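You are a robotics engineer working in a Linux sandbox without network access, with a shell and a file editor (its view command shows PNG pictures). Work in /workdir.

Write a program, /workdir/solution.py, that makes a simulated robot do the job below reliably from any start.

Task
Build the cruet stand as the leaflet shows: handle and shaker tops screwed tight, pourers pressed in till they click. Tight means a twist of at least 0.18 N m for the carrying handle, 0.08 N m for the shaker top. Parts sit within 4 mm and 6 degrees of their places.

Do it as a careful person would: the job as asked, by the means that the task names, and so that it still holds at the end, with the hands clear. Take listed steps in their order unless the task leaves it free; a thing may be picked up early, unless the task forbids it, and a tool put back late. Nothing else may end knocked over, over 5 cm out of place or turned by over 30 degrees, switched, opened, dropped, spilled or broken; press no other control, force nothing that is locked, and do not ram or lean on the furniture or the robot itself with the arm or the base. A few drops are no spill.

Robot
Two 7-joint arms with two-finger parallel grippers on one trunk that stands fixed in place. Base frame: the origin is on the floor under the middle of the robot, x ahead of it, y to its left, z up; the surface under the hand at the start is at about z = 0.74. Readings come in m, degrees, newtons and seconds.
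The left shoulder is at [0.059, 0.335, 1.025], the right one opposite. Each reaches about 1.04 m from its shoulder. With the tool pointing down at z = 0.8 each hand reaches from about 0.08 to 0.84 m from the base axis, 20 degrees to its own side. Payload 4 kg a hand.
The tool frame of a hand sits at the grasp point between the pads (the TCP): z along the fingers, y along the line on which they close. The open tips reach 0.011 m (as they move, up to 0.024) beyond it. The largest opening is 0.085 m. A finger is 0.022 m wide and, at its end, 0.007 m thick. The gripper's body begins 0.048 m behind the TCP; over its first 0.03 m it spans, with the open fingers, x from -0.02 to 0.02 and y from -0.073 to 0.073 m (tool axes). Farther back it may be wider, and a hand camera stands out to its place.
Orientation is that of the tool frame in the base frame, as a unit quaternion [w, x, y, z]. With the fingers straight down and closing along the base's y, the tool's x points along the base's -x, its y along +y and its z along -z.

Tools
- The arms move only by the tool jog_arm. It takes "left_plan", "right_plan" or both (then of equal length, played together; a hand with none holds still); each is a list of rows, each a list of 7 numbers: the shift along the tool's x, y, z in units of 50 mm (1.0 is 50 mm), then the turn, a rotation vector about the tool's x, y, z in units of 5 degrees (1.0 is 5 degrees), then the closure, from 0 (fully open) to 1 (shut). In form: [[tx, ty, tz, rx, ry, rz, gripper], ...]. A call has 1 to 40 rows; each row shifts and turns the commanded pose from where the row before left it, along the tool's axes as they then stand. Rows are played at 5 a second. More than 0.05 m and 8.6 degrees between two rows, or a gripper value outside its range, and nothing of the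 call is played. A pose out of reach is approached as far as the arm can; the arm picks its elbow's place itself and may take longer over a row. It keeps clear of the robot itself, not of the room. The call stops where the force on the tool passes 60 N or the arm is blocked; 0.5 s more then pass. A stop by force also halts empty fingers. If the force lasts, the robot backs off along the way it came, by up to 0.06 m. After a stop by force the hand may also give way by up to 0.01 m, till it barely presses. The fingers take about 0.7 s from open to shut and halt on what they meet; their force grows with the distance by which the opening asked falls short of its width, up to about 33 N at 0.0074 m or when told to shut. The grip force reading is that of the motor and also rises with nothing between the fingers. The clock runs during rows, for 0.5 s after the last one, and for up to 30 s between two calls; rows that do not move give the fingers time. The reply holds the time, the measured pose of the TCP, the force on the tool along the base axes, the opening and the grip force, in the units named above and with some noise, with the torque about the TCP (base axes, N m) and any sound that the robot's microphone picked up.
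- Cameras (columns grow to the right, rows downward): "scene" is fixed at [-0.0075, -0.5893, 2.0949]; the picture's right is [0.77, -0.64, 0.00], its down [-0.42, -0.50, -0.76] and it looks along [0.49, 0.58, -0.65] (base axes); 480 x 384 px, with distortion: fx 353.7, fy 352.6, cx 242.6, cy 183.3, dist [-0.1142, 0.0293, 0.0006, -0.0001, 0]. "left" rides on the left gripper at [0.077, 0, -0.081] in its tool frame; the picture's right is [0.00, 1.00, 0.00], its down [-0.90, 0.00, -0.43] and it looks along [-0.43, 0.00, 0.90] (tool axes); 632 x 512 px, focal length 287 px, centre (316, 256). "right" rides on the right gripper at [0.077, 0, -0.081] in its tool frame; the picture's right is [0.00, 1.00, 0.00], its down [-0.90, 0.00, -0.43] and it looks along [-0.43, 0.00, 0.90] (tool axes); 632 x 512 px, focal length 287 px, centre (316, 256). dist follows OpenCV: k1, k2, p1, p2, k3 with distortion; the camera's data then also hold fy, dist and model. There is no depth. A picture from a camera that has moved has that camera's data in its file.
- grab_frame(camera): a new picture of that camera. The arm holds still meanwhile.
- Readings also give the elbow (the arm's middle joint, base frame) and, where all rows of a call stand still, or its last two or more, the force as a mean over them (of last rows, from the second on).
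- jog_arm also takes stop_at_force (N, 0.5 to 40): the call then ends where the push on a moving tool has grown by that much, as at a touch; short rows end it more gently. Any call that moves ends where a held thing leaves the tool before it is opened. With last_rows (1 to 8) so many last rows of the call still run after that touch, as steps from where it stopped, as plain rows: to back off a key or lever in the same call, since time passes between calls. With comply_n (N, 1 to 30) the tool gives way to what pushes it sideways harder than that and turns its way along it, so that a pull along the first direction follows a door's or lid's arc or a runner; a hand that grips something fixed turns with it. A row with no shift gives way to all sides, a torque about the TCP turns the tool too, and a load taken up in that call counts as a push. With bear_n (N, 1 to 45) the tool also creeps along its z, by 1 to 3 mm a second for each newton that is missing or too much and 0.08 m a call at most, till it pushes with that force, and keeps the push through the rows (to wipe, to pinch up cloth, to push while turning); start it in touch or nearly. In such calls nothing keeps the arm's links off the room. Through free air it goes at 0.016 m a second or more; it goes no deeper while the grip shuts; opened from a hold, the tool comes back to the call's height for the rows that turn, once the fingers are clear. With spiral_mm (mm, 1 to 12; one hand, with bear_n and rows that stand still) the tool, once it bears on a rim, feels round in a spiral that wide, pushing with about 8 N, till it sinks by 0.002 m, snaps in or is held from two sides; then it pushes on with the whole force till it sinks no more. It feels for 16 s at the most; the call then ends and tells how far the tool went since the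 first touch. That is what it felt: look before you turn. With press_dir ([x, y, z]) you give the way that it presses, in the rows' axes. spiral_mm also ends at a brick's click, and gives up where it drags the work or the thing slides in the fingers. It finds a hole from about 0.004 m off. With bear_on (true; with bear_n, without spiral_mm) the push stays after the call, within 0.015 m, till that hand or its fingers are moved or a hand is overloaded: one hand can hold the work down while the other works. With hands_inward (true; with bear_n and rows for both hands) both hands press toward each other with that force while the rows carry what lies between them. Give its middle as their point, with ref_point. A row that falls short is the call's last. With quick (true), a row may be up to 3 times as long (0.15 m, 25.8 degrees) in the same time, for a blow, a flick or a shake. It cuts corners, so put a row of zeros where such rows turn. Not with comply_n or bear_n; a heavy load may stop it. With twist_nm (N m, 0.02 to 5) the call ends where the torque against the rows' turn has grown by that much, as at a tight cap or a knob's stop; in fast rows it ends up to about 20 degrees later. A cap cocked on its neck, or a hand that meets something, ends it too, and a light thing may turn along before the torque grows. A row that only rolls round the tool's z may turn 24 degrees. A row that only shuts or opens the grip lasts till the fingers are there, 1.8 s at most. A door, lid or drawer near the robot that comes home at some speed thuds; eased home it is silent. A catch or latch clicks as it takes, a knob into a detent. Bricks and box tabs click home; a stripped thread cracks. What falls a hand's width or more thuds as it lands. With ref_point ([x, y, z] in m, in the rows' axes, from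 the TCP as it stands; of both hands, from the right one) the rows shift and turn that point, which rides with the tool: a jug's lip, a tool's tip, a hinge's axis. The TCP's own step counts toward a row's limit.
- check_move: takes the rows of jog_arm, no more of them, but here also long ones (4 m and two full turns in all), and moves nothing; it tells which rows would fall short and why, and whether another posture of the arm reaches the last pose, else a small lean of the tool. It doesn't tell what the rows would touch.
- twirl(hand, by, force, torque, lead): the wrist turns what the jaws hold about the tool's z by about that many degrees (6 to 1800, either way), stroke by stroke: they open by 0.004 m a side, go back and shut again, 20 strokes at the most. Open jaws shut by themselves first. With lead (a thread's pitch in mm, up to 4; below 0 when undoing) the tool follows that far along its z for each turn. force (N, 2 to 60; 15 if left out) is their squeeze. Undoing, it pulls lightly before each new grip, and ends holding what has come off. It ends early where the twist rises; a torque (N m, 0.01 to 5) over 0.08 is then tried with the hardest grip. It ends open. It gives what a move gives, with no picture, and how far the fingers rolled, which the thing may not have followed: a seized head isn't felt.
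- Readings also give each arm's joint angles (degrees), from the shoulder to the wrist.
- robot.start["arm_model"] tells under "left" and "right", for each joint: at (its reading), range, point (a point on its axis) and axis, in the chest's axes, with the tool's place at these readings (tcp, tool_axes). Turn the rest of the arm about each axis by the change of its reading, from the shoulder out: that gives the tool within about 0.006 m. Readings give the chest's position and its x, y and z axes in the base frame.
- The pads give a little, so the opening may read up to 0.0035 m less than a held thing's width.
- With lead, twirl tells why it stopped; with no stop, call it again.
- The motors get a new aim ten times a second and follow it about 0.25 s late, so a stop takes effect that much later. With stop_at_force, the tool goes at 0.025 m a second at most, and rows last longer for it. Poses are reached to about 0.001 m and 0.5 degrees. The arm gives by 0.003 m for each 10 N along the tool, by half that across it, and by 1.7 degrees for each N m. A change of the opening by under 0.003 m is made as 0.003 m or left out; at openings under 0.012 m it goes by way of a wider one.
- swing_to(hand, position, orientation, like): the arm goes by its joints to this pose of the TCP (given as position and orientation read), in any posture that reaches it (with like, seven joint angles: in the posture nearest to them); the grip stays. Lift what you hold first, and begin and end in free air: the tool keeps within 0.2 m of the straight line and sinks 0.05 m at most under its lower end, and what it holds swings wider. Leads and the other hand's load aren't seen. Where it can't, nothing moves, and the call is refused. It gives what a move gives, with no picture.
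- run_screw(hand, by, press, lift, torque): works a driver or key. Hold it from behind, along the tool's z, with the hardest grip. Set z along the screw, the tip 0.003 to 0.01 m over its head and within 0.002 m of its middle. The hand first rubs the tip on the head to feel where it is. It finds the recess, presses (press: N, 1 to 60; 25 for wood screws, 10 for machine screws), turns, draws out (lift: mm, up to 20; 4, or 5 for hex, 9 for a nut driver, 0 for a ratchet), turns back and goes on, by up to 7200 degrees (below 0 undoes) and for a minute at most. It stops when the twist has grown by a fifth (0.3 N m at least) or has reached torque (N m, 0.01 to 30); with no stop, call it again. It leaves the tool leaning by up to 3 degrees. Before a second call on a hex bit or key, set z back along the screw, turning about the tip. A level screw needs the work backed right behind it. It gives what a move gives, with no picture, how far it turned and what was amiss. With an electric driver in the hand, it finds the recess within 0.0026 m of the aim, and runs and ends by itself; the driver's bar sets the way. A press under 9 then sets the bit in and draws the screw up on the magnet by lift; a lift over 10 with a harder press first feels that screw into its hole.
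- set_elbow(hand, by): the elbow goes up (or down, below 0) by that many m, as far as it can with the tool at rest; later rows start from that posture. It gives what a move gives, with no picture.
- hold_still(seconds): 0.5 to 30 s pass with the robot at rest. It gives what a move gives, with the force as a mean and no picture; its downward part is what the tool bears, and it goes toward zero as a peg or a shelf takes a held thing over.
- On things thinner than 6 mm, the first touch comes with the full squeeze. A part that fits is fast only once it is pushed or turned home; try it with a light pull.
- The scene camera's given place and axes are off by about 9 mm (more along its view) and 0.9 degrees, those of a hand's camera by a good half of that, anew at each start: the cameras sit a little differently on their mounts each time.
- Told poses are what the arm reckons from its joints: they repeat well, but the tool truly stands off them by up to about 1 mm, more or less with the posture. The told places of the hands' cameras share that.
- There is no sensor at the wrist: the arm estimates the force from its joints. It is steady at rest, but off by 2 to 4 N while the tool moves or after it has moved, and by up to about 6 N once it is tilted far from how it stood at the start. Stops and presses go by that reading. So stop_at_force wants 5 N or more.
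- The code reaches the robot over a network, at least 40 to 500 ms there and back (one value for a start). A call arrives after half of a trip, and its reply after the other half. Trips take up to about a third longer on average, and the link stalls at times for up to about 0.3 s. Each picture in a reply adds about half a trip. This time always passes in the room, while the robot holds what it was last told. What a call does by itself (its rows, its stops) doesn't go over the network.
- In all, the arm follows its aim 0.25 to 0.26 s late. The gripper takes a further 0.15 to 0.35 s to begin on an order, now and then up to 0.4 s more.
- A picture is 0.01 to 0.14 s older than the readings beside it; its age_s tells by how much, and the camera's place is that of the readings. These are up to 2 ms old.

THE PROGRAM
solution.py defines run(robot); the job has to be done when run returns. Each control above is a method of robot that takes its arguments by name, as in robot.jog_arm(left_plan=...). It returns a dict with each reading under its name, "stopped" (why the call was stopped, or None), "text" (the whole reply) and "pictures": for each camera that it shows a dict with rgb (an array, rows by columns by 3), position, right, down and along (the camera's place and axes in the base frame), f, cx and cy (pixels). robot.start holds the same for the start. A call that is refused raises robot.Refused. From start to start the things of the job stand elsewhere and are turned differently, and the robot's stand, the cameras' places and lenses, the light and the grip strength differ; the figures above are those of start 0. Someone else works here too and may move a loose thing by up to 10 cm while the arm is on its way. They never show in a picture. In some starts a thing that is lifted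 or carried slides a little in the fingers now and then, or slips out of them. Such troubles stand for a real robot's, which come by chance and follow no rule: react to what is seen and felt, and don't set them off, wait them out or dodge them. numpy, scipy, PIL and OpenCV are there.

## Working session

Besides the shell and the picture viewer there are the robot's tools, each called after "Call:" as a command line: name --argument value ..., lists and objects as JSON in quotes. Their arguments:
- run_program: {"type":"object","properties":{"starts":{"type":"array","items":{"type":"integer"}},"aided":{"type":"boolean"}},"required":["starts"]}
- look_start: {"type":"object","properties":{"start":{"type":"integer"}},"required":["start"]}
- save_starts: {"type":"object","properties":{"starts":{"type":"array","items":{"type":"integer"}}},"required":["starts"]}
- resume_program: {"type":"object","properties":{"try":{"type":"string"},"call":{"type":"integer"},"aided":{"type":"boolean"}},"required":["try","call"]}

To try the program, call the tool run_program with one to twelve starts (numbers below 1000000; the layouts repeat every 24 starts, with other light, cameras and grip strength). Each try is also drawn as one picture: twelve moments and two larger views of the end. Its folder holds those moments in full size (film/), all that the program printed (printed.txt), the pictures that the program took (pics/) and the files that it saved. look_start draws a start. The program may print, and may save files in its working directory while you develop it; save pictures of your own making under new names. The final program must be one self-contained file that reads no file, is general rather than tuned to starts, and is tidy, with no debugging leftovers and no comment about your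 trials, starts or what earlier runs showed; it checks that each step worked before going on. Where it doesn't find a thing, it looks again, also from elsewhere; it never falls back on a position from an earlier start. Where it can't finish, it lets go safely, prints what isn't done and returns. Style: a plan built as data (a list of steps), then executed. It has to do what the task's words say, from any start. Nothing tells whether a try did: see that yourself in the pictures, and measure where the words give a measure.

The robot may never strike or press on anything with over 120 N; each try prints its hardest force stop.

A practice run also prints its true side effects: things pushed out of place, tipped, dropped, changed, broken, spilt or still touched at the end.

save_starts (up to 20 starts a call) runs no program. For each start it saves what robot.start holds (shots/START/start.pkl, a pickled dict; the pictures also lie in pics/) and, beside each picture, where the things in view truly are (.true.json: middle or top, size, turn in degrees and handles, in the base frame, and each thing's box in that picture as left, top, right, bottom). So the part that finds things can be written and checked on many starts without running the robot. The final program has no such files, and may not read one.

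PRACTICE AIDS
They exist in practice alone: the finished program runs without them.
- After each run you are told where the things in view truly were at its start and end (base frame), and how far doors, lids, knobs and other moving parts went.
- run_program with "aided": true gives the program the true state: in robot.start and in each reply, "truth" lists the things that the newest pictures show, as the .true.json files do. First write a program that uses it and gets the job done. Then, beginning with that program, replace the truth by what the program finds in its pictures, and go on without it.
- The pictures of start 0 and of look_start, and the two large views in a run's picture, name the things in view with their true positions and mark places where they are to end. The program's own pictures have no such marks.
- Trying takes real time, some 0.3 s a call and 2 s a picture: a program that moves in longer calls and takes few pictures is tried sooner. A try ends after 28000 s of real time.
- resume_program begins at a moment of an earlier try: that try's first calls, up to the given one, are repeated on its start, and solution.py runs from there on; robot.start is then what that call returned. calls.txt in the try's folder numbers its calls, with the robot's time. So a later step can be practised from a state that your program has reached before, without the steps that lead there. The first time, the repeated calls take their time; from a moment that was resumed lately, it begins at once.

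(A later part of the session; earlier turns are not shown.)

```bash
cd /workdir && cat src/c_arms.py src/d_plan.py
```

```text
# ---------------------------------------------------------------- arms

DOWN = np.diag([-1.0, 1, -1])
WIDEST, GIVE = 0.085, 0.3 * MM
CAMERA, GAZE = np.array([0.077, 0, -0.082]), np.array([-0.43, 0, 0.903])
UPPER_ARM, FOREARM, WRIST = 0.421, 0.314, 0.309
JOINT_RANGES = np.array([(-85, 85), (-30, 110), (-90, 90), (18, 138), (-150, 150), (15, 112), (-168, 168)])


def pointing(yaw, lean=0):
    """The tool's axes: straight down, then leaned so that its camera's side sinks, then turned."""
    return turn(UP, yaw) @ turn(Y, -lean) @ DOWN


def fingertip(width):
    """How far the fingers reach beyond the TCP."""
    return np.sqrt(0.0575**2 - (width / 2 - 0.0057)**2) - 0.033


def hand_boxes(width):
    """Boxes (low and high corner, tool frame) round the fingers, the palm, and the rest."""
    inner, tip = width / 2 / MM, fingertip(width) / MM
    finger = np.array([[(-11, inner, tip - 38), (11, inner + 7, tip)],
                       [(-11, inner + 6, tip - 38), (11, inner + 14, tip - 5)],
                       [(-20, inner, tip - 68), (20, inner + 32, tip - 40)]])
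    body = [[(-21, -76, -100), (21, 76, -48)], [(-40, -44, -140), (40, 44, -80)],
            [(38, -19, -122), (100, 19, -82)], [(-58, -22, -124), (-30, 22, -84)],
            [(-48, -48, -175), (83, 48, -132)], [(-48, -48, -355), (48, 48, -175)]]
    return np.vstack([finger, np.sort(finger * [1, -1, 1], 1), body]) * MM


def corners(box):
    return np.array(list(product(*box.T)))


@cache
def hand_balls(millimetres):
    """Balls (centre and radius, tool frame) that fill the hand at this opening."""
    balls = []
    for box in hand_boxes(millimetres * MM):
        radius = (box[1] - box[0]).min() / 2
        counts = 1 + np.ceil((box[1] - box[0] - 2 * radius) / (1.2 * radius) - 1e-6).astype(int)
        rows = [np.linspace(low + radius, high - radius, count) for low, high, count in zip(*box, counts)]
        rim = [corner + (other - corner) * t for corner, other in combinations(corners(box), 2) for t in (0, 0.5, 1)
               if np.count_nonzero(other - corner) == 1 and min(corner[2], other[2]) > -0.18]
        balls += [(*centre, radius) for centre in product(*rows)] + [(*point, 0) for point in rim]
    return np.unique(np.round(balls, 5), axis=0)


def plain(values):
    return np.asarray(values, float).tolist()


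class Arm:
    """One arm, with its latest readings and what it holds."""

    def __init__(self, robot, side):
        self.robot, self.side, self.sign = robot, side, 1 if side == "left" else -1
        self.shoulder = np.add(robot.start["chest position"], robot.start["arm_model"][side]["point"][1])
        self.rest = Pose(np.array([0.35, 0.45 * self.sign, 1.05]), pointing(30 + 90 * self.sign))
        self.camera, self.closure, self.heard = Camera(), 0.0, ""
        self.held, self.grip, self.in_hand = None, None, None
        self.note(robot.start)

    def note(self, reply):
        w, x, y, z = reply[self.side + "_orientation"]
        self.pose = Pose(np.array(reply[self.side + "_position"]), Rotation.from_quat([x, y, z, w]).as_matrix())
        self.width, self.reply = reply[self.side + "_grip_width"], reply
        self.heard += str(reply.get("heard", ""))
        if self.held:
            self.held.pose = self.pose @ self.in_hand
        return reply["stopped"]

    def joints(self, tools):
        """The joint angles for these poses of the tool, with the elbow up."""
        reach = tools.p - WRIST * tools.z - self.shoulder
        across, span = unit(np.cross(UP, reach)), length(reach)
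        elbow, rise = np.degrees(np.arccos(np.clip([
            (span**2 - UPPER_ARM**2 - FOREARM**2) / (2 * UPPER_ARM * FOREARM),
            (span**2 + UPPER_ARM**2 - FOREARM**2) / (2 * UPPER_ARM * span)], -1, 1)))
        shoulder = angle(UP, reach) - rise
        forearm = turn(across, shoulder + elbow) @ UP
        hinge = unit(np.cross(forearm, tools.z))
        return np.stack([self.sign * twist(across, Y, UP), shoulder, 0 * span, elbow,
                         self.sign * twist(across, hinge, forearm), angle(forearm, tools.z),
                         self.sign * twist(hinge, -tools.R[..., 1], tools.z)], -1)

    def arc(self, first, last):
        """The poses that the tool passes when the joints turn evenly from one pose to the other."""
        ends = self.joints(first), self.joints(last)
        joints, poses = np.linspace(*ends, 3 + int(np.max(abs(ends[1] - ends[0]) / [2, 2, 2, 2, 3, 3, 6]))), Pose(self.shoulder)
        for i, link in enumerate((0, UPPER_ARM, 0, FOREARM, 0, WRIST, 0)):
            axis = Y if i % 2 else self.sign * (UP if i else -UP)
            poses = poses @ Pose(np.zeros(3), turn(axis, joints[:, i])) @ Pose(link * UP)
        return poses.spun(180)

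    def slack(self, tools):
        """How many degrees the joints have left in these poses; below zero they are out of reach."""
        joints = self.joints(tools)
        slack = np.minimum(joints - JOINT_RANGES[:, 0], JOINT_RANGES[:, 1] - joints).min(-1)
        return np.minimum(slack, ((tools.p - WRIST * tools.z)[..., 0] - 0.25) / (3 * MM))

    def balls(self):
        """Balls that fill the hand and cover what it holds."""
        balls = hand_balls(round(self.width / MM))
        if not self.held:
            return balls
        points = self.held.shape.around
        points = self.in_hand @ points[::1 + len(points) // 150]
        return np.vstack([balls, np.c_[points, np.zeros(len(points))]])

    def jog(self, rows, **options):
        return self.note(self.robot.jog_arm(**{self.side + "_plan": plain(rows)}, **options))

    def move(self, goal, stride=0.04, sweep=8, **options):
        """Goes straight to the goal; returns why it stopped early, or None."""
        poses = line(self.pose, goal, stride, sweep)
        for first in range(0, len(poses.p), 40):
            rows, here = [], self.pose
            for pose in poses[first:first + 40]:
                step, here = here.inverse() @ pose, pose
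                rows.append([*step.p / 0.05, *Rotation.from_matrix(step.R).as_rotvec(degrees=True) / 5, self.closure])
            if stopped := self.jog(rows, **options):
                return stopped
        return None

    def settle(self, goal):
        """Takes out what is left between the tool and a goal close by."""
        for _ in range(2):
            distance, degrees = self.pose.gap(goal)
            if distance > 0.3 * MM or degrees > 0.25:
                self.move(goal, 0.01)

    def feel(self, goal, stride, force):
        """Goes towards the goal till it touches something; returns how far it stays off."""
        left = length(goal.p - self.pose.p)
        while self.move(goal, stride, 2, stop_at_force=force):
            before, left = left, length(goal.p - self.pose.p)
            if before - left < 1.5 * MM:
                break
        return length(goal.p - self.pose.p)

    def swing(self, goal):
        """Turns the joints evenly to the goal; a way that is long or refused is gone in halves."""
        arc, (x, y, z, w) = self.arc(self.pose, goal), Rotation.from_matrix(goal.R).as_quat()
        if len(arc.p) < 26:
            with suppress(self.robot.Refused):
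                return self.note(self.robot.swing_to(hand=self.side, position=plain(goal.p),
                                                     orientation=plain([w, x, y, z]), like=plain(self.joints(goal))))
        if len(arc.p) < 6:
            return self.move(goal)
        return self.swing(arc[len(arc.p) // 2]) or self.swing(goal)

    def stay(self, rows=1, **options):
        return self.jog([[0] * 6 + [self.closure]] * rows, **options)

    def open(self, width):
        self.held, self.closure = None, max(0.0, 1 - width / WIDEST)
        self.stay()

    def shut(self):
        self.closure = 1.0
        self.stay()

    def hold(self, thing, grip):
        self.held, self.grip, self.in_hand = thing, grip, grip.hold.inverse()
        thing.pose = self.pose @ self.in_hand

    def look(self):
        picture = self.robot.grab_frame(camera=self.side)["pictures"][self.side]
        return View(picture, self.camera, [self.pose @ corners(box) for box in hand_boxes(self.width)[:7]])


# ---------------------------------------------------------------- free room

FAR, OVERHEAD = 0.03, TABLE + 0.19


class Room:
    """The things on the table. To either side of them anything may stand, up to 0.15 m high; the
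    table between them and the robot is free."""

    def __init__(self):
        self.things, self.sides = [], (-1.0, 1.0)

    def without(self, *things):
        return [thing for thing in self.things if thing not in things]

    def round_the_boards(self):
        """The area (low and high corner) where the parts are to be expected."""
        middles = np.array([thing.middle[:2] for thing in self.things if "board" in thing.kind])
        return middles.min(0) - (0.36, 0.24), middles.max(0) + 0.24

    def gaps(self, poses, balls, ignored):
        """For each pose, the gaps (FAR at most) from balls in its frame to the table and to each thing."""
        centres = poses @ balls[:, :3]
        radii = np.broadcast_to(balls[:, 3], centres.shape[:2])
        x, y, height = np.moveaxis(centres - TABLE * UP, -1, 0)
        within = np.minimum(y - self.sides[0], self.sides[1] - y) + np.maximum(0.58 - x, 0)
        gaps = [(np.minimum(height, np.maximum(within, height - 0.15)) - radii).min(1)]
        for thing in self.without(ignored):
            offsets, gap = centres - thing.middle, np.full(radii.shape, FAR)
            near = np.einsum("ijk,ijk->ij", offsets, offsets) < (thing.shape.reach + FAR + radii)**2
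            gap[near] = thing.distance(centres[near]) - radii[near]
            gaps.append(gap.min(1))
        return np.minimum(gaps, FAR).T

    def crowding(self, poses, balls, ignored, roomy=0.01):
        """A cost for each pose, which grows as gaps shrink and is infinite where one closes."""
        gaps = self.gaps(poses, balls, ignored)
        return np.where(gaps.min(1) < 0.8 * MM, np.inf, (np.maximum(1 - gaps / roomy, 0)**2).sum(1))

    def route(self, arm, start, goal, balls, held):
        """A clear way, or None: the goal alone where a short straight move will do, else the
        poses to go straight up to, to swing across to, and to go straight down to. What is
        carried stays over the table."""
        ends = stack([start, goal])
        tight = np.minimum(self.gaps(ends, balls, held).min(1), 0.012) - 3 * MM
        least = min(arm.slack(ends).min(), 0) - 3
        nearest = min(ends.p[:, 0].min() - 0.02, 0.34) if held else 0

        def clear(path, margin):
            return (arm.slack(path).min() > least and abs(np.diff(arm.joints(path), axis=0)).max() < 30
                    and path.p[:, 0].min() > nearest and self.gaps(path, balls, held).min() > margin)

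        def straight(first, last):
            return stack([first, line(first, last, 0.015, 5)])

        def above(end, margin, height, pull):
            for lower, upright in product((0, 0.06, 0.12), (0, 1)):
                shift = max(height - lower - end.p[2], 0) * UP + pull * unit((arm.shoulder - end.p) * [1, 1, 0])
                pose = end.turned(upright * np.cross(end.z, -UP), end.p).shifted(shift)
                if clear(straight(end, pose), margin):
                    return pose
            return None

        distance, degrees = start.gap(goal)
        if distance < 0.08 and degrees < 30 and clear(straight(start, goal), tight.min()):
            return [goal]
        level = max(*ends.p[:, 2], TABLE if held else OVERHEAD)
        for rise, pull in sorted(product((0, 0.02, 0.04, 0.07, 0.1, 0.14, 0.2), (0, 0.05, 0.12)), key=sum):
            first, last = (above(ends[i], tight[i], level + rise, pull) for i in (0, 1))
            if first and last and clear(arm.arc(first, last), 0.02):
                return [first, last, goal]
        return None


# ---------------------------------------------------------------- grips

LEANS = (0, 10, 20, 30, 45, 60, 75, 90, 105, 120, 135, 150)
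SPINS = np.arange(0, 360, 15.0)
BACK, LIFT, HOVER, ROLL = 0.06, 0.025, 0.035, 0.03

# Where the pads bear: station on the axis, width there, how far the tips reach past it (mm);
# the least and the most that the fingers lean from the axis; and a cost.
CRUET_GRIPS = [(101, 21.4, 9, 0, 45, 0), (45, 46, 16, 45, 135, 0), (45, 46, 12, 45, 135, 0.6),
               (13, 46, 10, 90, 135, 0.9)]
SHAKER_GRIPS = [(48, 33, 7, 0, 30, 0), (36, 33, 11, 45, 120, 0), (36, 33, 8, 45, 120, 0.5)]
GRIPS = {
    "stand": [(35, 25, 10, 0, 30, 0)],
    "rail": [(4, 48, 2.5, 0, 0, 0), (5, 48, 2, 10, 10, 2)],
    "oil cruet": CRUET_GRIPS,
    "vinegar cruet": CRUET_GRIPS,
    "salt shaker": SHAKER_GRIPS,
    "pepper shaker": SHAKER_GRIPS,
    "pot": [(47, 28, 6, 0, 30, 0), (36, 28, 6, 45, 120, 0)],
    "handle": [(114, 30, 11, 0, 30, 0), (60, 10, 5, 45, 120, 0), (42, 10, 5, 45, 120, 0.2),
               (78, 10, 5, 45, 120, 0.2), (114, 30, 6, 45, 120, 0.5), (11, 25, 5, 75, 105, 0.8)],
    "pourer": [(18, 21, 4, 0, 10, 0), (20, 21, 2.5, 20, 30, 0.3), (19, 21, 4, 60, 120, 0)],
    "top": [(8, 30, 5, 0, 0, 0), (10, 30, 4, 10, 20, 0.4), (12, 30, 4, 45, 120, 1), (5, 30, 4, 150, 180, 1)],
}


@dataclass(eq=False)
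class Grip:
    """The tool's pose in a thing's frame, and what goes with it."""
    hold: Pose
    width: float
    opening: float
    lean: float
    cost: float

    @cached_property
    def balls(self):
        fingers = hand_balls(round(self.width / MM))
        return np.vstack([hand_balls(round(self.opening / MM)), fingers[fingers[:, 2] > 0.005]])


@cache
def grips(kind):
    shape, ways = SHAPES[kind], []
    flat = isinstance(shape, Slab)
    yaws = {"stand": SPINS, "rail": (90, 270)}.get(kind, [0])
    for station, width, depth, least, most, cost in GRIPS[kind]:
        leans = {side * lean for lean in LEANS for side in (-1, 1) if least <= lean <= most}
        ways += [((0, 26 * flat, station), pointing(yaw, lean), width, depth, abs(lean), cost)
                 for lean in sorted(leans) for yaw in yaws]
    found = []
    for point, R, width, depth, lean, cost in ways:
        hold = Pose(np.array(point) * MM - R[:, 2] * (fingertip(width * MM) - depth * MM), R)
        for play, risk in ((20, 0),) if kind == "rail" else ((10, 0), (5, 0.8)):
            grip = Grip(hold, width * MM, (width + play) * MM, lean, cost + risk)
            balls = hand_balls(round(grip.opening / MM))
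            if (shape.distance(hold @ balls[:, :3]) - balls[:, 3]).min() > 1.5 * MM:
                found.append(grip)
    return found


def spins_of(kind, poses):
    """A turned part may be taken and set down at any angle about its axis."""
    return stack([pose.spun(SPINS if isinstance(SHAPES[kind], Lathe) else SPINS[:1]) for pose in poses])


@dataclass
class Goal:
    """Poses that a thing may be brought to, with a cost for each. It meets their rim when it is
    entry above them, and the grip may lean so far from its axis."""
    poses: list
    costs: list
    entry: float = 0
    lean: float = 180
    seat: str = None


@dataclass
class Transfer:
    cost: float
    arm: Arm
    grip: Grip
    start: Pose
    end: Pose
    goal: Goal


def rate(room, arm, thing, grip, poses, rise):
    """What it costs to have this grip on the thing at each of these poses, to come to it along
    the fingers, and to raise it."""
    tools = poses @ grip.hold
    costs, lean = np.full(len(tools.p), np.inf), angle(tools.z, -UP)
    roll = abs(90 - angle(tools.R[..., 1], UP))
    able = np.flatnonzero((lean < 92) & (roll < 35))
    if not len(able):
        return costs
    stages = [tools[able].shifted(by) for by in (0, -BACK * tools.z[able], rise * UP)]
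    slack = np.min([arm.slack(stage) for stage in stages], 0)
    able, slack = able[slack > 0], slack[slack > 0]
    if not len(able):
        return costs
    tools, poses = tools[able], poses[able]
    lever = np.sum(np.cross((poses @ thing.shape.middle[None])[:, 0] - tools.p, UP) * tools.R[..., 1], 1)
    costs[able] = (0.5 * (lean[able] / 60)**2 + 0.5 * (roll[able] / 20)**2 + 0.5 * np.exp(-slack / 12)
                   + grip.lean / 60 * (grip.lean < 40) + 0.4 * (arm.sign * tools.p[:, 1] < -0.12)
                   + (lever / (0.02 if thing.kind == "stand" else 0.05))**2
                   + room.crowding(tools, grip.balls, thing))
    able, tools = able[np.isfinite(costs[able])], tools[np.isfinite(costs[able])]
    if len(able):
        costs[able] += 0.3 * (room.crowding(tools.shifted(-0.6 * BACK * tools.z), grip.balls, thing)
                              + room.crowding(tools.shifted(LIFT * UP), grip.balls, thing))
    return costs


def plan_transfer(room, arms, thing, goals):
    """The cheapest way to bring the thing to one of the goals with one grip, or None."""
    starts, picks = spins_of(thing.kind, [thing.pose]), []
    for arm, grip in product(arms, grips(thing.kind)):
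        costs = rate(room, arm, thing, grip, starts, LIFT) + grip.cost + length(thing.middle - arm.shoulder)
        if np.isfinite(costs.min()):
            picks.append((costs.min(), arm, grip, starts[costs.argmin()]))
    return plan_put(room, thing, picks, goals)


def plan_put(room, thing, picks, goals):
    """The cheapest way to a goal from one of the picks: (cost, arm, grip, the thing's pose)."""
    found = []
    for goal in goals:
        ends = spins_of(thing.kind, goal.poses)
        extras = np.repeat(goal.costs, len(ends.p) // len(goal.poses))
        for cost, arm, grip, start in sorted(picks, key=lambda pick: pick[0]):
            if grip.lean > goal.lean or cost + extras.min() > min([way.cost for way in found], default=np.inf):
                continue
            costs = cost + extras + rate(room, arm, thing, grip, ends, goal.entry + HOVER)
            costs += angle(ends.R @ grip.hold.R[:, 0], start.R @ grip.hold.R[:, 0]) / 900
            points = grip.hold.inverse() @ thing.shape.around[::20]
            balls = np.vstack([grip.balls, np.c_[points, np.zeros(len(points))]])
            for i in np.argsort(costs)[:3]:
                if costs[i] < min([way.cost for way in found], default=np.inf) and room.route(
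                        arm, (start @ grip.hold).shifted(LIFT * UP),
                        (ends[i] @ grip.hold).shifted((goal.entry + HOVER) * UP), balls, thing):
                    found.append(Transfer(costs[i], arm, grip, start, ends[i], goal))
    return min(found, key=lambda way: way.cost, default=None)


def plan_roll(room, arms, thing):
    """A way to roll a lying thing clear of what hems it in, under the shut fingertips, or None."""
    shape, ways = thing.shape, []
    start = Pose(thing.pose.p, frame(thing.pose.z, UP))
    top = shape.belly + shape.r.max() * X
    points = np.c_[shape.around[::5], np.zeros(len(shape.around[::5]))]
    for arm, side, facing, lean in product(arms, (-1, 1), (-1, 1), (-30, -15, 0, 15, 30)):
        R, along = frame(turn(Y, lean) @ -X, facing * Y), side * start.R[:, 1]
        face = top - side * 8 * MM * Y + 7 * MM * abs(R[0, 1]) * X
        grip = Grip(Pose(face - R[:, 2] * fingertip(0), R), 0, 0, 90, 0)
        gain = -np.diff(room.gaps(start.shifted(np.outer([0, ROLL / 2], along)), points, thing).sum(1))[0] / 0.003
        cost = gain + rate(room, arm, thing, grip, start.shifted(np.outer([0, ROLL], along)), LIFT).sum()
        if gain < 0 and cost < np.inf:
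            ways.append(Transfer(cost, arm, grip, start, start.shifted(ROLL / 2 * along), None))
    return min(ways, key=lambda way: way.cost, default=None)


def free_spots(room, thing, poses, costs, **details):
    """A goal from those of the poses that have room round them."""
    points = thing.shape.around[::7]
    gaps = room.gaps(stack(poses), np.c_[points, np.zeros(len(points))], thing)[:, 1:].min(1)
    costs = np.where(gaps > 0.012, costs + 2 * (1 - gaps / FAR), np.inf)
    return Goal([pose for pose, cost in zip(poses, costs) if cost < np.inf], costs[costs < np.inf], **details)


def table_goals(room, arms, thing):
    """Places on the free table in front of the robot: to stand the thing up, or to lay it so
    that the next grip can."""
    if thing.kind == "stand":
        spots = np.array(list(product((0.42, 0.38, 0.34), (0, -0.05, 0.05), [TABLE])))
        goals = [free_spots(room, thing, [Pose(p, turn(UP, 180)) for p in spots], 8 * length(spots - spots[0]))]
    elif thing.kind == "rail":
        spots = np.array(list(product((0.4, 0.34), (-0.3, -0.22, 0.22, 0.3), [TABLE])))
        goals = [free_spots(room, thing, [Pose(p, turn(UP, 180)) for p in spots], np.full(len(spots), 20))]
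    else:
        spots = np.array(list(product((0.42, 0.35), (-0.32, -0.24, 0.24, 0.32), [TABLE])))
        costs = 3 + length(abs(spots) - [0.42, 0.24, TABLE]) + 2 * (length(spots - thing.middle) < 0.07)
        lying = [Pose(p + thing.shape.r.max() * UP + np.sign(p[1]) * Y * thing.shape.height / 2,
                      frame(-np.sign(p[1]) * Y, UP)) for p in spots]
        grip = next(grip for grip in grips(thing.kind) if grip.lean == 60)
        later = [min(rate(room, arm, thing, grip, pose.spun(SPINS[::12]), LIFT).min() for arm in arms) for pose in lying]
        goals = [free_spots(room, thing, [Pose(p) for p in spots], costs, lean=65),
                 free_spots(room, thing, lying, costs + 2 + later)]
    return [goal for goal in goals if goal.poses]
```

```bash
cd /workdir && sed -n 1,290p src/e_job.py
```

```text
# ---------------------------------------------------------------- the job

@dataclass
class Seat:
    """Where a part belongs in the frame of its host. It meets the rim when it is entry above that
    and rests loose above it till it is fastened; it is in when it stops less than short of there (mm)."""
    kind: str
    host: str
    place: tuple
    entry: float
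    short: float
    loose: float = 0


SEATS = {
    "rail": Seat("rail", "stand", (0, 0, 44), 24, 3),
    "handle": Seat("handle", "rail", (0, 26, 8), 16, 7, 5),
    "oil cruet": Seat("oil cruet", "rail", (-48, 26, -28), 36, 10),
    "vinegar cruet": Seat("vinegar cruet", "rail", (48, 26, -28), 36, 10),
    "oil pourer": Seat("pourer", "oil cruet", (0, 0, 100), 12, 5, 2),
    "vinegar pourer": Seat("pourer", "vinegar cruet", (0, 0, 100), 12, 5, 2),
    "salt shaker": Seat("salt shaker", "rail", (-52, -33, -28), 36, 10),
    "pepper shaker": Seat("pepper shaker", "rail", (52, -33, -28), 36, 10),
    "salt top": Seat("top", "salt shaker", (0, 0, 58.5), 7.5, 1.2, 5),
    "pepper top": Seat("top", "pepper shaker", (0, 0, 58.5), 7.5, 1.2, 5),
    "toothpick pot": Seat("pot", "rail", (0, -35, -28), 36, 10),
}
STOCK = list(CUES) + ["top", "pourer"]
WHOLE_TABLE = NEAR_CORNER, (0.96, 0.55)
AREAS = {"red board": WHOLE_TABLE, "white board": WHOLE_TABLE, "leaflet": ((0.6, -0.5), (1.1, 0.5))}
# The left hand's poses for a survey (x, y, z, yaw, lean); the right hand mirrors them.
SURVEY = [(0.45, 0.28, 1.03, 12, 0), (0.66, 0.30, 1.02, 12, 8), (0.60, 0.08, 1.02, 10, 5), (0.62, 0.16, 1.0, 90, 0),
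          (0.66, 0.38, 1.0, 90, 0), (0.48, 0.12, 1.0, 180, 0), (0.58, 0.06, 1.0, 270, 0), (0.64, 0.28, 1.0, 270, 0)]
SECOND_SURVEY = [(0.70, 0.42, 0.98, 30, 20), (0.68, 0.18, 0.98, 30, 15), (0.42, 0.36, 0.98, 120, -15),
                 (0.60, 0.32, 0.98, 150, -15), (0.56, 0.12, 0.98, 200, -15), (0.40, 0.14, 1.0, 230, -15)]
# For each attempt at a seat: how much better the pictures must show the part slid in the fingers
# than not, and the rings (radius in mm, count) on which the way in is felt for.
ATTEMPTS = [(0.28, [(0, 1), (1.7, 6)]), (0.05, [(0, 1), (1.7, 6), (3.3, 12)]), (0.15, [(0, 1), (1.7, 6), (3.3, 12)])]
CONFIRMED = 0.7
TRIES = 5


def backed(tool):
    return tool.shifted(-BACK * tool.z)


def grip_from_above(kind):
    return next(grip for grip in grips(kind) if grip.lean == 0)


class Job:
    def __init__(self, robot):
        self.robot, self.room, self.placed, self.lost = robot, Room(), {}, []
        self.arms = [Arm(robot, "left"), Arm(robot, "right")]

    # -------- getting about

    def check_hold(self, arm):
        if arm.held and arm.width < arm.grip.width / 2:
            self.lost.append(arm.held)
            arm.held = None
            raise Trouble("it slipped out of the fingers")

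    def check_arrival(self, arm, pose, stopped):
        self.check_hold(arm)
        distance, degrees = arm.pose.gap(pose)
        if distance > 0.008 or degrees > 4:
            raise Trouble(f"the {arm.side} arm falls short: {stopped}")

    def go(self, arm, pose, stride=0.04):
        distance, degrees = arm.pose.gap(pose)
        if distance > 1.5 * MM or degrees > 1:
            self.check_arrival(arm, pose, arm.move(pose, stride))

    def travel(self, arm, goal):
        for other in self.arms:
            if other is not arm and goal is not arm.rest and other.pose.gap(other.rest)[0] > 0.02:
                self.travel(other, other.rest)
        legs = self.room.route(arm, arm.pose, goal, arm.balls(), arm.held)
        if legs is None:
            raise Trouble(f"the {arm.side} arm finds no clear way")
        for i, pose in enumerate(legs):
            if i == 1:
                self.check_arrival(arm, pose, arm.swing(pose))
            else:
                self.go(arm, pose, 0.03 if arm.held else 0.045)

    # -------- looking

    def sweep(self, poses):
        views = []
        for arm in self.arms:
            for x, y, z, yaw, lean in poses:
                self.travel(arm, Pose(np.array([x, arm.sign * y, z]), pointing(arm.sign * yaw, lean)))
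                views.append(arm.look())
        return views

    def look_round(self, point, count=5):
        """Pictures of a point from well above, from directions as unlike as the arm can reach."""
        arm = min(self.arms, key=lambda arm: length(point - arm.shoulder))
        R = np.array([pointing(yaw, lean) for lean in (-22, 0, 20) for yaw in SPINS[::2]])
        tools = Pose(point - R @ (CAMERA + 0.3 * GAZE), R)
        tools = tools[(arm.slack(tools) > 3) & (self.room.gaps(tools, arm.balls(), None).min(1) > 0.025)]
        chosen, gazes, views = [0], tools.R @ GAZE, []
        for _ in range(min(count, len(gazes)) - 1):
            chosen.append(length(gazes[:, None] - gazes[chosen]).min(1).argmax())
        for i in sorted(chosen[:len(gazes)], key=lambda i: arm.joints(tools[i])[6]):
            self.travel(arm, tools[i])
            views.append(arm.look())
        return views

    def beside(self, arm, hover, away):
        """A pose for a second picture, farther off than the hover and to one side of it."""
        poses = hover.shifted(0.04 * away + np.outer([0.05, -0.05, 0], hover.R[:, 1]))
        costs = self.room.crowding(poses, arm.balls(), arm.held, FAR) + [0, 0, 0.5] + 9 * (arm.slack(poses) < 0)
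        return poses[costs.argmin()]

    def search(self, kind, others, near=None, lenience=0):
        """Finds a thing anew: round where it was, else wherever a sweep shows something like it."""
        views, boards = [], self.room.round_the_boards()
        for more, area in ((SURVEY, boards), ([], boards), (SECOND_SURVEY, boards), ([], WHOLE_TABLE),
                           ([], WHOLE_TABLE), ([], None)):
            if near is not None:
                views += self.look_round(np.r_[near[:2], TABLE + 0.03])
                if found := views and find(kind, (near[:2] - 0.17, near[:2] + 0.17), views, others, lenience):
                    return found
            views += self.sweep(more)
            hint = area and find(kind, area, views, others, lenience + 0.4)
            near, lenience = hint.middle if hint else None, lenience + 0.04
        raise Trouble(f"the {kind} is not to be seen")

    def find_lost(self):
        """Finds what has fallen or been moved; the stand is found with all that sits in it."""
        for thing in list(self.lost):
            built, lenience = [], 0
            if thing in self.placed.values():
                built, lenience = list(self.placed.values()), 0.4
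            sought = built[:2][-1] if built else thing
            others = self.room.without(*self.lost, *built)
            self.adopt(sought, self.search(sought.kind, others, sought.middle, lenience).pose)
            self.lost.remove(thing)

    def confirm(self, thing, views):
        """Fits a thing that should be where it was last seen; tells whether it is."""
        others = self.room.without(thing)
        mark, fit = refit(thing, views, others, leeway_of(thing))
        if thing.lies:
            rest = refit(at_rest(thing, others), views, others, (8, 8, 0.3, 0.1, 0.3, 6), frame(UP, thing.pose.z))
            fit = rest[1] if rest[0] > mark - 0.22 else fit
            mark = max(mark, rest[0])
        if mark > CONFIRMED:
            self.adopt(thing, fit.pose)
        return mark > CONFIRMED

    def adopt(self, thing, pose):
        """Gives a thing its new pose; the stand takes along what sits in it."""
        if isinstance(thing.shape, Lathe):
            thing.pose = Pose(pose.p, frame(pose.z, thing.pose.R[:, 0]))
            return
        change = pose @ thing.pose.inverse()
        for part in self.placed.values() if thing in self.placed.values() else [thing]:
            part.pose = change @ part.pose

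    def see_in_hand(self, arm, views, margin):
        """Measures how the held thing sits between the fingers, where it may have slid or swung."""
        thing, axes = arm.held, arm.pose.R
        roll = 2 if isinstance(thing.shape, Slab) else 0.3
        mark, fit = judge(thing, views, [], (0.6, 0.3, 0.6, 0.3, 0.6, roll), axes)
        slid = jiggle(thing, views, (1.5, 0.3, 7, 0.3, 3, roll), axes)
        slid_mark, slid = judge(slid, views, [], (1.5, 0.3, 9, 0.3, 3, roll), axes, thing)
        self.adopt(thing, (slid if slid_mark > mark + margin else fit).pose)
        arm.in_hand = arm.pose.inverse() @ thing.pose

    # -------- taking and putting

    def home_in(self, thing, make_plan):
        """Plans, brings the hand over the thing, and checks there that the plan still fits."""
        for _ in range(5):
            self.find_lost()
            way = make_plan()
            if way is None:
                self.lost.append(thing)
                raise Trouble(f"no way to get at the {thing.kind}")
            arm, thing.pose = way.arm, way.start
            hover = backed(way.start @ way.grip.hold)
            self.travel(arm, self.beside(arm, hover, -hover.z))
            arm.open(way.grip.opening)
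            views = [arm.look()]
            self.travel(arm, hover)
            if not self.confirm(thing, views + [arm.look()]):
                self.lost.append(thing)
                continue
            distance, degrees = thing.pose.gap(way.start)
            if distance < 0.008 and degrees < 8 and rate(self.room, arm, thing, way.grip, stack([thing.pose]), LIFT) < np.inf:
                return way
        raise Trouble(f"the {thing.kind} is never where it was seen")

    def reach(self, arm, tool):
        self.go(arm, backed(tool))
        arm.settle(backed(tool))
        if arm.feel(tool, 0.005, 8) > 2.5 * MM:
            raise Trouble("something is in the fingers' way")
        arm.settle(tool)

    def grasp(self, arm, grip):
        arm.shut()
        if abs(arm.width + MM - grip.width) > 4.5 * MM:
            raise Trouble("the fingers did not close on it")

    def let_go(self, arm, opening):
        arm.open(opening)
        self.go(arm, backed(arm.pose), stride=0.012)

    def roll(self, thing, way):
        arm, tool = way.arm, thing.pose @ way.grip.hold
        along = way.end.p - way.start.p
        self.reach(arm, tool.shifted(2 * MM * UP))
        arm.move(tool.shifted(-MM * UP), 0.002)
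        arm.move(arm.pose.shifted(2 * along), 0.002, bear_n=6)
        arm.move(arm.pose.shifted(0.008 * UP), 0.002)
        self.go(arm, backed(arm.pose))
        thing.pose = thing.pose.shifted(along)

    def seat_pose(self, name, loose=False):
        seat = SEATS[name]
        host = self.placed[seat.host].pose
        return Pose(host @ ((seat.place + loose * seat.loose * UP) * MM), host.R if seat.kind == "rail" else np.eye(3))

    def transfer(self, thing, name=None):
        """Brings the thing one stage nearer to the named seat, or else onto the free table.
        Tells whether it has arrived."""
        def make_plan():
            goals = table_goals(self.room, self.arms, thing)
            if name:
                entry = (SEATS[name].entry - SEATS[name].loose) * MM
                goals.insert(0, Goal([self.seat_pose(name, loose=True)], [0], entry, 20, name))
            way = plan_transfer(self.room, self.arms, thing, goals)
            if thing.lies and (way is None or way.grip.opening - way.grip.width < 7 * MM):
                return plan_roll(self.room, self.arms, thing) or way
            return way

        way = self.home_in(thing, make_plan)
        if way.goal is None:
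            self.roll(thing, way)
            return False
        arm, tool = way.arm, thing.pose @ way.grip.hold
        self.reach(arm, tool)
        self.grasp(arm, way.grip)
        arm.hold(thing, way.grip)
        self.go(arm, tool.shifted(LIFT * UP), stride=0.01)
        self.put(way)
        return way.goal.seat == name

    def put(self, way):
        """Carries the held thing to the way's end, lowers it by touch and lets go."""
        arm, goal, thing = way.arm, way.goal, way.arm.held
        for attempt, (margin, rings) in enumerate(ATTEMPTS):
            tool = self.aim(way, margin)
            above = tool.shifted((goal.entry + 0.008) * UP)
            self.go(arm, above, stride=0.012)
            if self.lower(arm, tool, rings, (SEATS[goal.seat].short + attempt) * MM if goal.seat else np.inf):
                if not goal.seat and way.end.z[2] > 0.9:
                    thing.pose = Pose(np.r_[thing.pose.p[:2], TABLE], frame(UP, thing.pose.R[:, 0]))
                self.let_go(arm, way.grip.opening)
                return
            self.go(arm, Pose(np.r_[arm.pose.p[:2], above.p[2]], tool.R), stride=0.006)
        raise Trouble("it does not go in")

    def lower(self, arm, tool, rings, short):
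        """Feels downward at the tool's pose and round it, till the held thing sinks far enough."""
        for radius, count in rings:
            for offset in turn(UP, np.arange(count) * 360 / count) @ X * radius * MM:
                arm.settle(Pose(np.r_[tool.p[:2], arm.pose.p[2]] + offset, tool.R))
                arm.feel(tool.shifted(offset - 0.008 * UP), 0.002, 6)
                self.check_hold(arm)
                if arm.pose.p[2] - tool.p[2] < short:
                    return True
                arm.move(arm.pose.shifted(4 * MM * UP), 0.004)
        return False

    def aim(self, way, margin):
        """Hovers over the way's end; tells from the pictures where the tool has to go."""
        arm, goal, end, views, tools = way.arm, way.goal, way.end, [], []
        hover = (end @ arm.in_hand.inverse()).shifted((goal.entry + HOVER) * UP)
        for pose in [self.beside(arm, hover, UP), hover] if goal.seat else [hover]:
            self.travel(arm, pose)
            views.append(arm.look())
            tools.append(arm.pose)
```

```bash
cd /workdir && sed -n 290,560p src/e_job.py; cat dev/log.py; cat dev/show.sh
```

```text
            tools.append(arm.pose)
        if goal.seat:
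            host = self.placed[SEATS[goal.seat].host]
            if not self.confirm(host, views):
                self.lost.append(host)
                raise Trouble("the stand is not where it was")
            seat = self.seat_pose(goal.seat, loose=True)
            end = seat if isinstance(arm.held.shape, Slab) else Pose(seat.p, end.R)
        views[0].carry(arm.pose @ tools[0].inverse())
        self.see_in_hand(arm, views, margin)
        return end @ arm.in_hand.inverse()

    def loose(self, kind):
        """A thing of this kind that is not built in yet."""
        self.find_lost()
        spare = [thing for thing in self.room.without(*self.placed.values()) if thing.kind == kind]
        if not spare:
            spare = [self.search(kind, self.room.things)]
            self.room.things += spare
        return min(spare, key=lambda thing: thing.lies + thing.middle[0])

    def bring(self, thing, name=None):
        if not any(self.transfer(thing, name) for _ in range(8)):
            raise Trouble(f"the {thing.kind} does not get any nearer")

    def uncover(self, thing):
        """Puts aside what leans or lies on the thing."""
        for other in self.room.without(thing, *self.placed.values()):
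            below = other.pose @ other.shape.around - np.multiply.outer([[0.008], [0.016], [0.024]], UP)
            if isinstance(other.shape, Lathe) and thing.distance(below).min() < -3 * MM:
                self.bring(other)

    def sits(self, thing, name, views):
        """Whether the pictures show the thing in its seat."""
        thing.pose = self.seat_pose(name, loose=True)
        mark, fit = refit(thing, views, self.room.without(thing), (3, 3, 5, 2, 2, 2))
        return mark > CONFIRMED and length(fit.middle - thing.middle) < 5 * MM and angle(fit.pose.z, UP) < 6

    def hover_over(self, thing, grip):
        """Brings a hand over a part in the stand, straight above it, at the roomiest angle."""
        def make_plan():
            poses = thing.pose.spun(SPINS)
            ways = [Transfer(cost + length(arm.pose.p - thing.middle), arm, grip, poses[i], None, None)
                    for arm in self.arms for i, cost in enumerate(rate(self.room, arm, thing, grip, poses, LIFT))
                    if cost < np.inf]
            return min(ways, key=lambda way: way.cost, default=None)
        return self.home_in(thing, make_plan).arm

    def height_above(self, arm, thing, seat):
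        """Feels with the shut fingertips how far the thing under the hand stands above its seat."""
        touch = Pose(np.r_[thing.pose.p[:2], seat.p[2] + thing.shape.height + fingertip(0)], arm.pose.R)
        self.go(arm, touch.shifted(0.012 * UP), stride=0.012)
        arm.shut()
        arm.feel(touch.shifted(-0.005 * UP), 0.002, 5)
        height = arm.pose.p[2] - touch.p[2]
        self.go(arm, touch.shifted(0.012 * UP), stride=0.012)
        return height

    def longest_stroke(self, top, grip, seat):
        """The arm that has most room to turn a shaker top, the top's angle to begin at, and the degrees."""
        spins, runs = np.arange(0, 360, 5.0), []
        for arm in self.arms:
            tools = seat.spun(-spins) @ grip.hold
            slack = arm.slack(tools)
            free = (slack > 5) & (self.room.gaps(tools, grip.balls, top).min(1) > 2 * MM)
            runs += [(np.argmin(np.r_[np.roll(free, -i)[:20], False]), slack[i], i, arm) for i in range(len(spins))]
        count, _, first, arm = max(runs, key=lambda run: run[:2])
        if count < 5:
            raise Trouble("there is no room to turn it")
        return arm, seat.spun(-spins[first]).R, 5.0 * (count - 1)

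    def stroke(self, arm, tool, grip, degrees, press):
        """Grips at the tool's pose, presses and turns, lets go and turns back."""
        arm.settle(tool)
        self.grasp(arm, grip)
        arm.stay(3, bear_n=press)
        arm.move(arm.pose.spun(degrees), bear_n=press)
        arm.move(arm.pose.shifted(press * GIVE * UP))
        arm.open(grip.opening)
        arm.move(tool)

    # -------- the steps

    def survey(self, _):
        for arm in self.arms[::-1]:
            arm.swing(arm.rest)
        views = self.sweep(SURVEY)
        for arm, own in zip(self.arms, (views[:len(SURVEY)], views[len(SURVEY):])):
            arm.camera = calibrate(own)
            for view in own:
                view.adopt(arm.camera)
        self.room.things, missing = [], list(STOCK)
        for more in ([], SECOND_SURVEY):
            views += self.sweep(more) if missing else []
            for kind in list(missing):
                area = AREAS.get(kind) or (self.room.round_the_boards() if self.room.things else WHOLE_TABLE)
                if thing := find(kind, area, views, self.room.things):
                    self.room.things.append(thing)
                    missing.remove(kind)
        if {"red board", "white board", "leaflet", "stand"} & set(missing):
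            raise Trouble("not to be seen: " + ", ".join(missing))
        across = np.concatenate([(thing.pose @ thing.shape.around)[:, 1] for thing in self.room.things])
        self.room.sides = across.min() - 0.06, across.max() + 0.06

    def draw_near(self, name):
        stand = self.loose(name)
        self.uncover(stand)
        self.bring(stand)
        if not self.confirm(stand, self.look_round(stand.middle, 3)):
            self.lost.append(stand)
            raise Trouble("the stand is not where it was put")
        self.placed[name] = stand

    def set_in(self, name):
        thing = self.loose(SEATS[name].kind)
        self.uncover(thing)
        for arm in self.arms:
            arm.heard = ""
        self.bring(thing, name)
        arm = min(self.arms, key=lambda arm: length(arm.pose.p - thing.middle))
        views = [arm.look()]
        self.travel(arm, self.beside(arm, arm.pose, UP))
        if not self.sits(thing, name, views + [arm.look()]):
            views = self.look_round(thing.middle)
            self.confirm(self.placed.get("rail", self.placed["stand"]), views)
            if not self.sits(thing, name, views):
                self.lost.append(thing)
                raise Trouble("it does not sit in its place")
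        self.placed[name] = thing

    def screw_handle(self, name):
        handle, grip, stopped = self.placed[name], grip_from_above("handle"), None
        arm = self.hover_over(handle, grip)
        self.reach(arm, handle.pose @ grip.hold)
        for _ in range(3):
            stopped = stopped or arm.note(self.robot.twirl(hand=arm.side, by=900, force=30, torque=0.26, lead=1.25))
        arm.open(grip.opening)
        height = self.height_above(arm, handle, self.seat_pose(name))
        self.go(arm, backed(arm.pose))
        if "rose to the torque" not in str(stopped) or height > 3 * MM:
            raise Trouble("it is not screwed tight")
        handle.pose, rail = self.seat_pose(name), self.placed["rail"]
        if not self.confirm(rail, self.look_round(rail.middle, 3)):
            self.lost.append(rail)

    def press_pourer(self, name):
        def clicked():
            return any(sound in arm.heard for arm in self.arms for sound in ("snap", "click"))

        pourer = self.placed[name]
        grip = Grip(Pose((0.030 + fingertip(0.008)) * UP, DOWN), 0.008, 0.02, 0, 0)
        arm = self.hover_over(pourer, grip)
        tool = pourer.pose @ grip.hold
        self.reach(arm, tool)
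        arm.open(0.009)
        arm.move(tool.shifted(-0.04 * UP), 0.002, stop_at_force=40)
        if not clicked():
            arm.stay(10, bear_n=45)
        arm.move(tool, 0.004)
        self.let_go(arm, grip.opening)
        if not clicked():
            raise Trouble("it did not click")
        pourer.pose = self.seat_pose(name)

    def screw_top(self, name):
        """The shaker turns freely in its hole, so the hand presses it onto the stand while it turns
        the top: under 15 N it holds about 0.2 N m before it turns along. The top is tight once
        more turning brings it no lower."""
        top, grip, seat = self.placed[name], grip_from_above("top"), self.seat_pose(name)
        arm, axes, degrees = self.longest_stroke(top, grip, seat)
        self.home_in(top, lambda: Transfer(0, arm, grip, Pose(top.pose.p, axes), None, None))
        run_down = [(degrees, 8)] * int(np.ceil(720 / degrees))
        tighten = [(degrees, 10)] * int(np.ceil(140 / degrees)) + [(min(degrees, 30), 15)] * 3
        heights = [self.height_above(arm, top, seat)]
        for strokes in [run_down] + 4 * [tighten]:
            arm.open(grip.opening)
            for i, (by, press) in enumerate(strokes):
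                rise = np.clip(heights[-1] - 2.5 * MM * i * degrees / 360, 0, 5 * MM)
                tool = Pose(np.r_[top.pose.p[:2], seat.p[2] + rise + 1.5 * MM], axes) @ grip.hold
                if not i:
                    self.go(arm, tool, stride=0.006)
                self.stroke(arm, tool, grip, by, press)
            heights.append(self.height_above(arm, top, seat))
            if strokes is tighten and heights[-2] - heights[-1] < 0.6 * MM:
                break
        self.go(arm, backed(arm.pose))
        if heights[-1] > 2.5 * MM or heights[-2] - heights[-1] > 0.6 * MM:
            raise Trouble("it is not screwed tight")
        top.pose = Pose(np.r_[top.pose.p[:2], seat.p[2]])

    def stand_back(self, _):
        for arm in self.arms:
            self.travel(arm, arm.rest)

    # -------- when a step goes wrong

    def set_down(self, arm):
        """Puts what the hand holds on the free table."""
        thing = arm.held
        self.go(arm, arm.pose.shifted(max(0, TABLE + 0.06 - thing.pose.p[2]) * UP), stride=0.01)
        way = plan_put(self.room, thing, [(0, arm, arm.grip, thing.pose)], table_goals(self.room, self.arms, thing))
        if way is None:
            raise Trouble(f"no place to put the {thing.kind} down")
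        self.put(way)

    def free_hand(self, arm):
        """Empties the hand and draws it back. What can't be carried off is lowered where it is."""
        if arm.held:
            with suppress(Trouble, self.robot.Refused):
                self.set_down(arm)
                return
        if arm.held:
            self.lost.append(arm.held)
            arm.feel(arm.pose.shifted(max(0.4 - arm.pose.p[0], 0) * X), 0.005, 8)
            arm.feel(arm.pose.shifted((TABLE - arm.pose.p[2]) * UP), 0.004, 6)
        if arm.closure == 1 and arm.width > 2 * MM:
            arm.open(arm.width + 0.01)
        if arm.pose.p[2] < OVERHEAD + 0.03:
            arm.move(backed(arm.pose), 0.012)

    def perform(self, action, name):
        """Tries a step till it works; tells whether it did."""
        for _ in range(TRIES):
            try:
                action(self, name)
                return True
            except (Trouble, self.robot.Refused) as trouble:
                print(f"{name}: {trouble}")
            for arm in self.arms:
                with suppress(Trouble, self.robot.Refused):
                    self.free_hand(arm)
        return False


PLAN = [
    (Job.survey, "table"),
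    (Job.draw_near, "stand"),
    (Job.set_in, "rail"),
    (Job.set_in, "handle"),
    (Job.screw_handle, "handle"),
    (Job.set_in, "oil cruet"),
    (Job.set_in, "vinegar cruet"),
    (Job.set_in, "oil pourer"),
    (Job.press_pourer, "oil pourer"),
    (Job.set_in, "vinegar pourer"),
    (Job.press_pourer, "vinegar pourer"),
    (Job.set_in, "salt shaker"),
    (Job.set_in, "pepper shaker"),
    (Job.set_in, "salt top"),
    (Job.screw_top, "salt top"),
    (Job.set_in, "pepper top"),
    (Job.screw_top, "pepper top"),
    (Job.set_in, "toothpick pot"),
]


def run(robot):
    job, left = Job(robot), list(PLAN)
    while left and job.perform(*left[0]):
        left.pop(0)
    job.perform(Job.stand_back, "arms")
    undone = [f"{action.__name__.replace('_', ' ')} ({name})" for action, name in left]
    print("Not done: " + ", ".join(undone) if undone else "The cruet stand is built.")


# ======== practice-only logging
import pickle, time, traceback
np.set_printoptions(precision=1, suppress=True, linewidth=220)
_N = {'cruet stand':'stand','holed rail':'rail','green oil cruet':'oil cruet','brown vinegar cruet':'vinegar cruet','white salt shaker':'salt shaker','black pepper shaker':'pepper shaker','blue toothpick pot':'pot','carrying handle':'handle','pourer':'pourer','shaker top':'top','red drying board':'red board','white cruet board':'white board'}
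_S = dict(t=0, truth=[], n=0, job=None, views=[], dump=[])
_KNOWN = ('stopped','text','time_s','truth','pictures','chest position','chest axes')
def _short(t): return '' if not t else 'TOUCH' if 'changed by as much as was asked' in t else t[-130:]
_F = open('log.txt', 'w')
def _say(*a): print(f"{_S['t']:4.0f} #{_S['n']}", *a, file=_F, flush=True)
def _err(th):
    c = th.pose @ (np.array([0,0,{'stand':.034,'rail':.004,'red board':.016,'white board':.005}.get(th.kind, th.shape.height/2)]))
    T = [t for t in _S['truth'] if _N.get(t['name']) == th.kind]
    if not T: return ''
    t = min(T, key=lambda t: length(c - t['centre']))
    extra = f" dyaw {(twist(X, th.pose.R[:,0], UP)-t['yaw']+180)%360-180:.1f}" if th.kind in('stand','rail') else ''
    return f"err {(c - t['centre'])*1e3} tilt {angle(th.pose.z, UP):.0f}/{t['tilt']}{extra}"
class _Robot:
    def __init__(s, r): s.r, s.start, s.Refused = r, r.start, r.Refused
    def __getattr__(s, name):
        def call(**k):
            try: o = getattr(s.r, name)(**k); _S['n'] += 1
            except s.Refused as e: _say('REFUSED', name, str(e)[:200]); raise
            _S['t'] = o.get('time_s', _S['t'])
            if name == 'grab_frame': _S['truth'] = o.get('truth', [])
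            side = k.get('hand') or ('left' if 'left_plan' in k else 'right')
            opts = {a: b for a, b in k.items() if not a.endswith('_plan') and a not in ('hand','camera','position','orientation','like','press_dir')}
            extra = {a[-40:]: (b if not isinstance(b,str) else b[:110]) for a, b in o.items() if a not in _KNOWN and not a.startswith(('left_','right_','stopped in','stops so far')) and 'joints allow' not in a}
            if name in ('jog_arm','twirl','hold_still') and (opts and opts != {'stop_at_force': 8} or o['stopped'] or extra):
                _say('   ', name, side[0], opts, np.array(o[side+'_position'])*1e3, 'F', np.array(o.get(side+'_mean force', o[side+'_force'])), 'Tz', o[side+'_wrist_torque'][2], 'w', round(o[side+'_grip_width']*1e3,1), _short(o['stopped']), extra or '')
            return o
        return call
def _wrap(cls, name, before=None, after=None):
    f = getattr(cls, name)
    def g(*a, **k):
        if before: before(*a, **k)
        r = f(*a, **k)
        if after: after(r, *a, **k)
        return r
    setattr(cls, name, g)
_judge = judge; _marks = []
def judge(*a, **k):
    r = _judge(*a, **k); _marks.append(round(float(r[0]), 2)); return r
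def _look(r, arm): r.call = _S['n']; r.info = dict(call=_S['n'], side=arm.side, tool=(arm.pose.p, arm.pose.R), width=arm.width, mount=(arm.camera.mount.p, arm.camera.mount.R), tint=arm.camera.tint, told=(r.told.p, r.told.R), lens=r.lens, truth=_S['truth'])
_wrap(Arm, 'look', after=_look)
def _dump(tag, job, thing, views, **k):
    _S['dump'].append(dict(tag=tag, i=job.room.things.index(thing), things=[(t.kind, t.pose.p, t.pose.R) for t in job.room.things], views=[v.info for v in views], **k))
def _pre(job, thing, views): _marks.clear(); _S['was'] = thing.pose; _dump('confirm', job, thing, views)
_wrap(Job, 'confirm', _pre, lambda r, job, thing, views: _say('  confirm', thing.kind, [v.call for v in views], r, _marks, 'moved', (thing.pose.p-_S['was'].p)*1e3, _err(thing)))
def _pre2(job, arm, views, margin): _marks.clear(); _S['was'] = arm.held.pose; _S['e'] = _err(arm.held); _dump('hand', job, arm.held, views)
_wrap(Job, 'see_in_hand', _pre2, lambda r, job, arm, views, margin: _say('  in hand', arm.held.kind, views[-1].call, _marks, 'moved', (arm.held.pose.p-_S['was'].p)*1e3, f"{angle(arm.held.pose.z, _S['was'].z):.0f}", _err(arm.held)))
_wrap(Job, 'height_above', after=lambda r, job, arm, thing, seat: _say('  height', thing.kind, round(r*1e3, 1)))
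_wrap(Job, 'longest_stroke', after=lambda r, *a: _say('  stroke', r[0].side, r[2]))
def _way(way, job, thing, mk):
    t = way.start @ way.grip.hold
    _say(' way', thing.kind, way.arm.side, f'w{way.grip.width*1e3:.0f}/{way.grip.opening*1e3:.0f} a{way.grip.lean} lean {angle(t.z,-UP):.0f} cost {way.cost:.1f}', '->', way.goal and (way.goal.seat or ('U' if way.end.z[2] > .9 else 'L')), way.end and way.end.p*1e3)
_wrap(Job, 'home_in', after=_way)
_wrap(Job, 'search', lambda job, kind, others, near=None, lenience=0: _say('  SEARCH', kind, near is not None and near*1e3), lambda r, *a, **k: _say('  found', r.middle*1e3, r.pose.z))
def _stock(job): _say('stock', ' '.join(f"{t.kind[:3]}{t.middle[0]*1e3:.0f},{t.middle[1]*1e3:.0f}{'L' if t.lies else ''}" for t in job.room.things[3:]))
def _pre3(job, thing, seat, views): _marks.clear(); _dump('sits', job, thing, views)
_wrap(Job, 'sits', _pre3, lambda r, job, thing, seat, views: _say('  sits', thing.kind, [v.call for v in views], r, _marks, _err(thing)))
_wrap(Job, 'aim', after=lambda r, job, way, margin: _say('  aim', r.p*1e3))
def _drift(job, arm, pose, stopped):
    j, m = np.array(arm.reply[arm.side+'_joint angles']), arm.joints(arm.pose)
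    if abs(j[2]) > 35 or arm.pose.gap(pose)[0] > .005: _say('  JOINTS', j.round(), m.round(), arm.pose.p*1e3, np.round(arm.pose.gap(pose), 3))
_wrap(Job, 'check_arrival', _drift)
_init = Trouble.__init__
def _trouble(s, *a): _say('TROUBLE', *a); Exception.__init__(s, *a)
Trouble.__init__ = _trouble
def _step(action):
    def g(job, *a):
        if a == ('stand',): _stock(job)
        _S['dump'].append(dict(tag='step', call=_S['n'], step=(action.__name__, *a), i=0, views=[dict(call=-1)], things=[(t.kind, t.pose.p, t.pose.R) for t in job.room.things], placed={k: job.room.things.index(t) for k, t in job.placed.items()}, sides=job.room.sides, arms=[(b.camera.mount.p, b.camera.mount.R, b.camera.tint, b.closure) for b in job.arms]))
        _say('STEP', action.__name__, *a, 'cpu', round(time.process_time())); return action(job, *a)
    g.__name__, g.__doc__ = action.__name__, action.__doc__
    return g
PLAN = [(_step(s[0]), *s[1:]) for s in PLAN]
_run = run
def run(robot):
    try: _run(_Robot(robot))
    except Exception: traceback.print_exc(file=_F); print('CRASH')
    _say('END cpu', round(time.process_time()))
    pickle.dump(_S['dump'], open('dump.pkl', 'wb'))
#!/bin/bash
d=/workdir/runs/$1_start$2
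f=$d/log.txt; [ -f $f ] || f=$d/printed.txt
grep -v '^ *\.$' $f | grep -v '^  File\|^    [a-z~^]\|^      *[~^]' | sed -e "s/jog_arm //; s/{'stop_at_force': \([0-9]*\)}/f\1/; s/  */ /g; s/\[ /[/g; s/ \]/]/g" | cut -c1-${W:-200}
```

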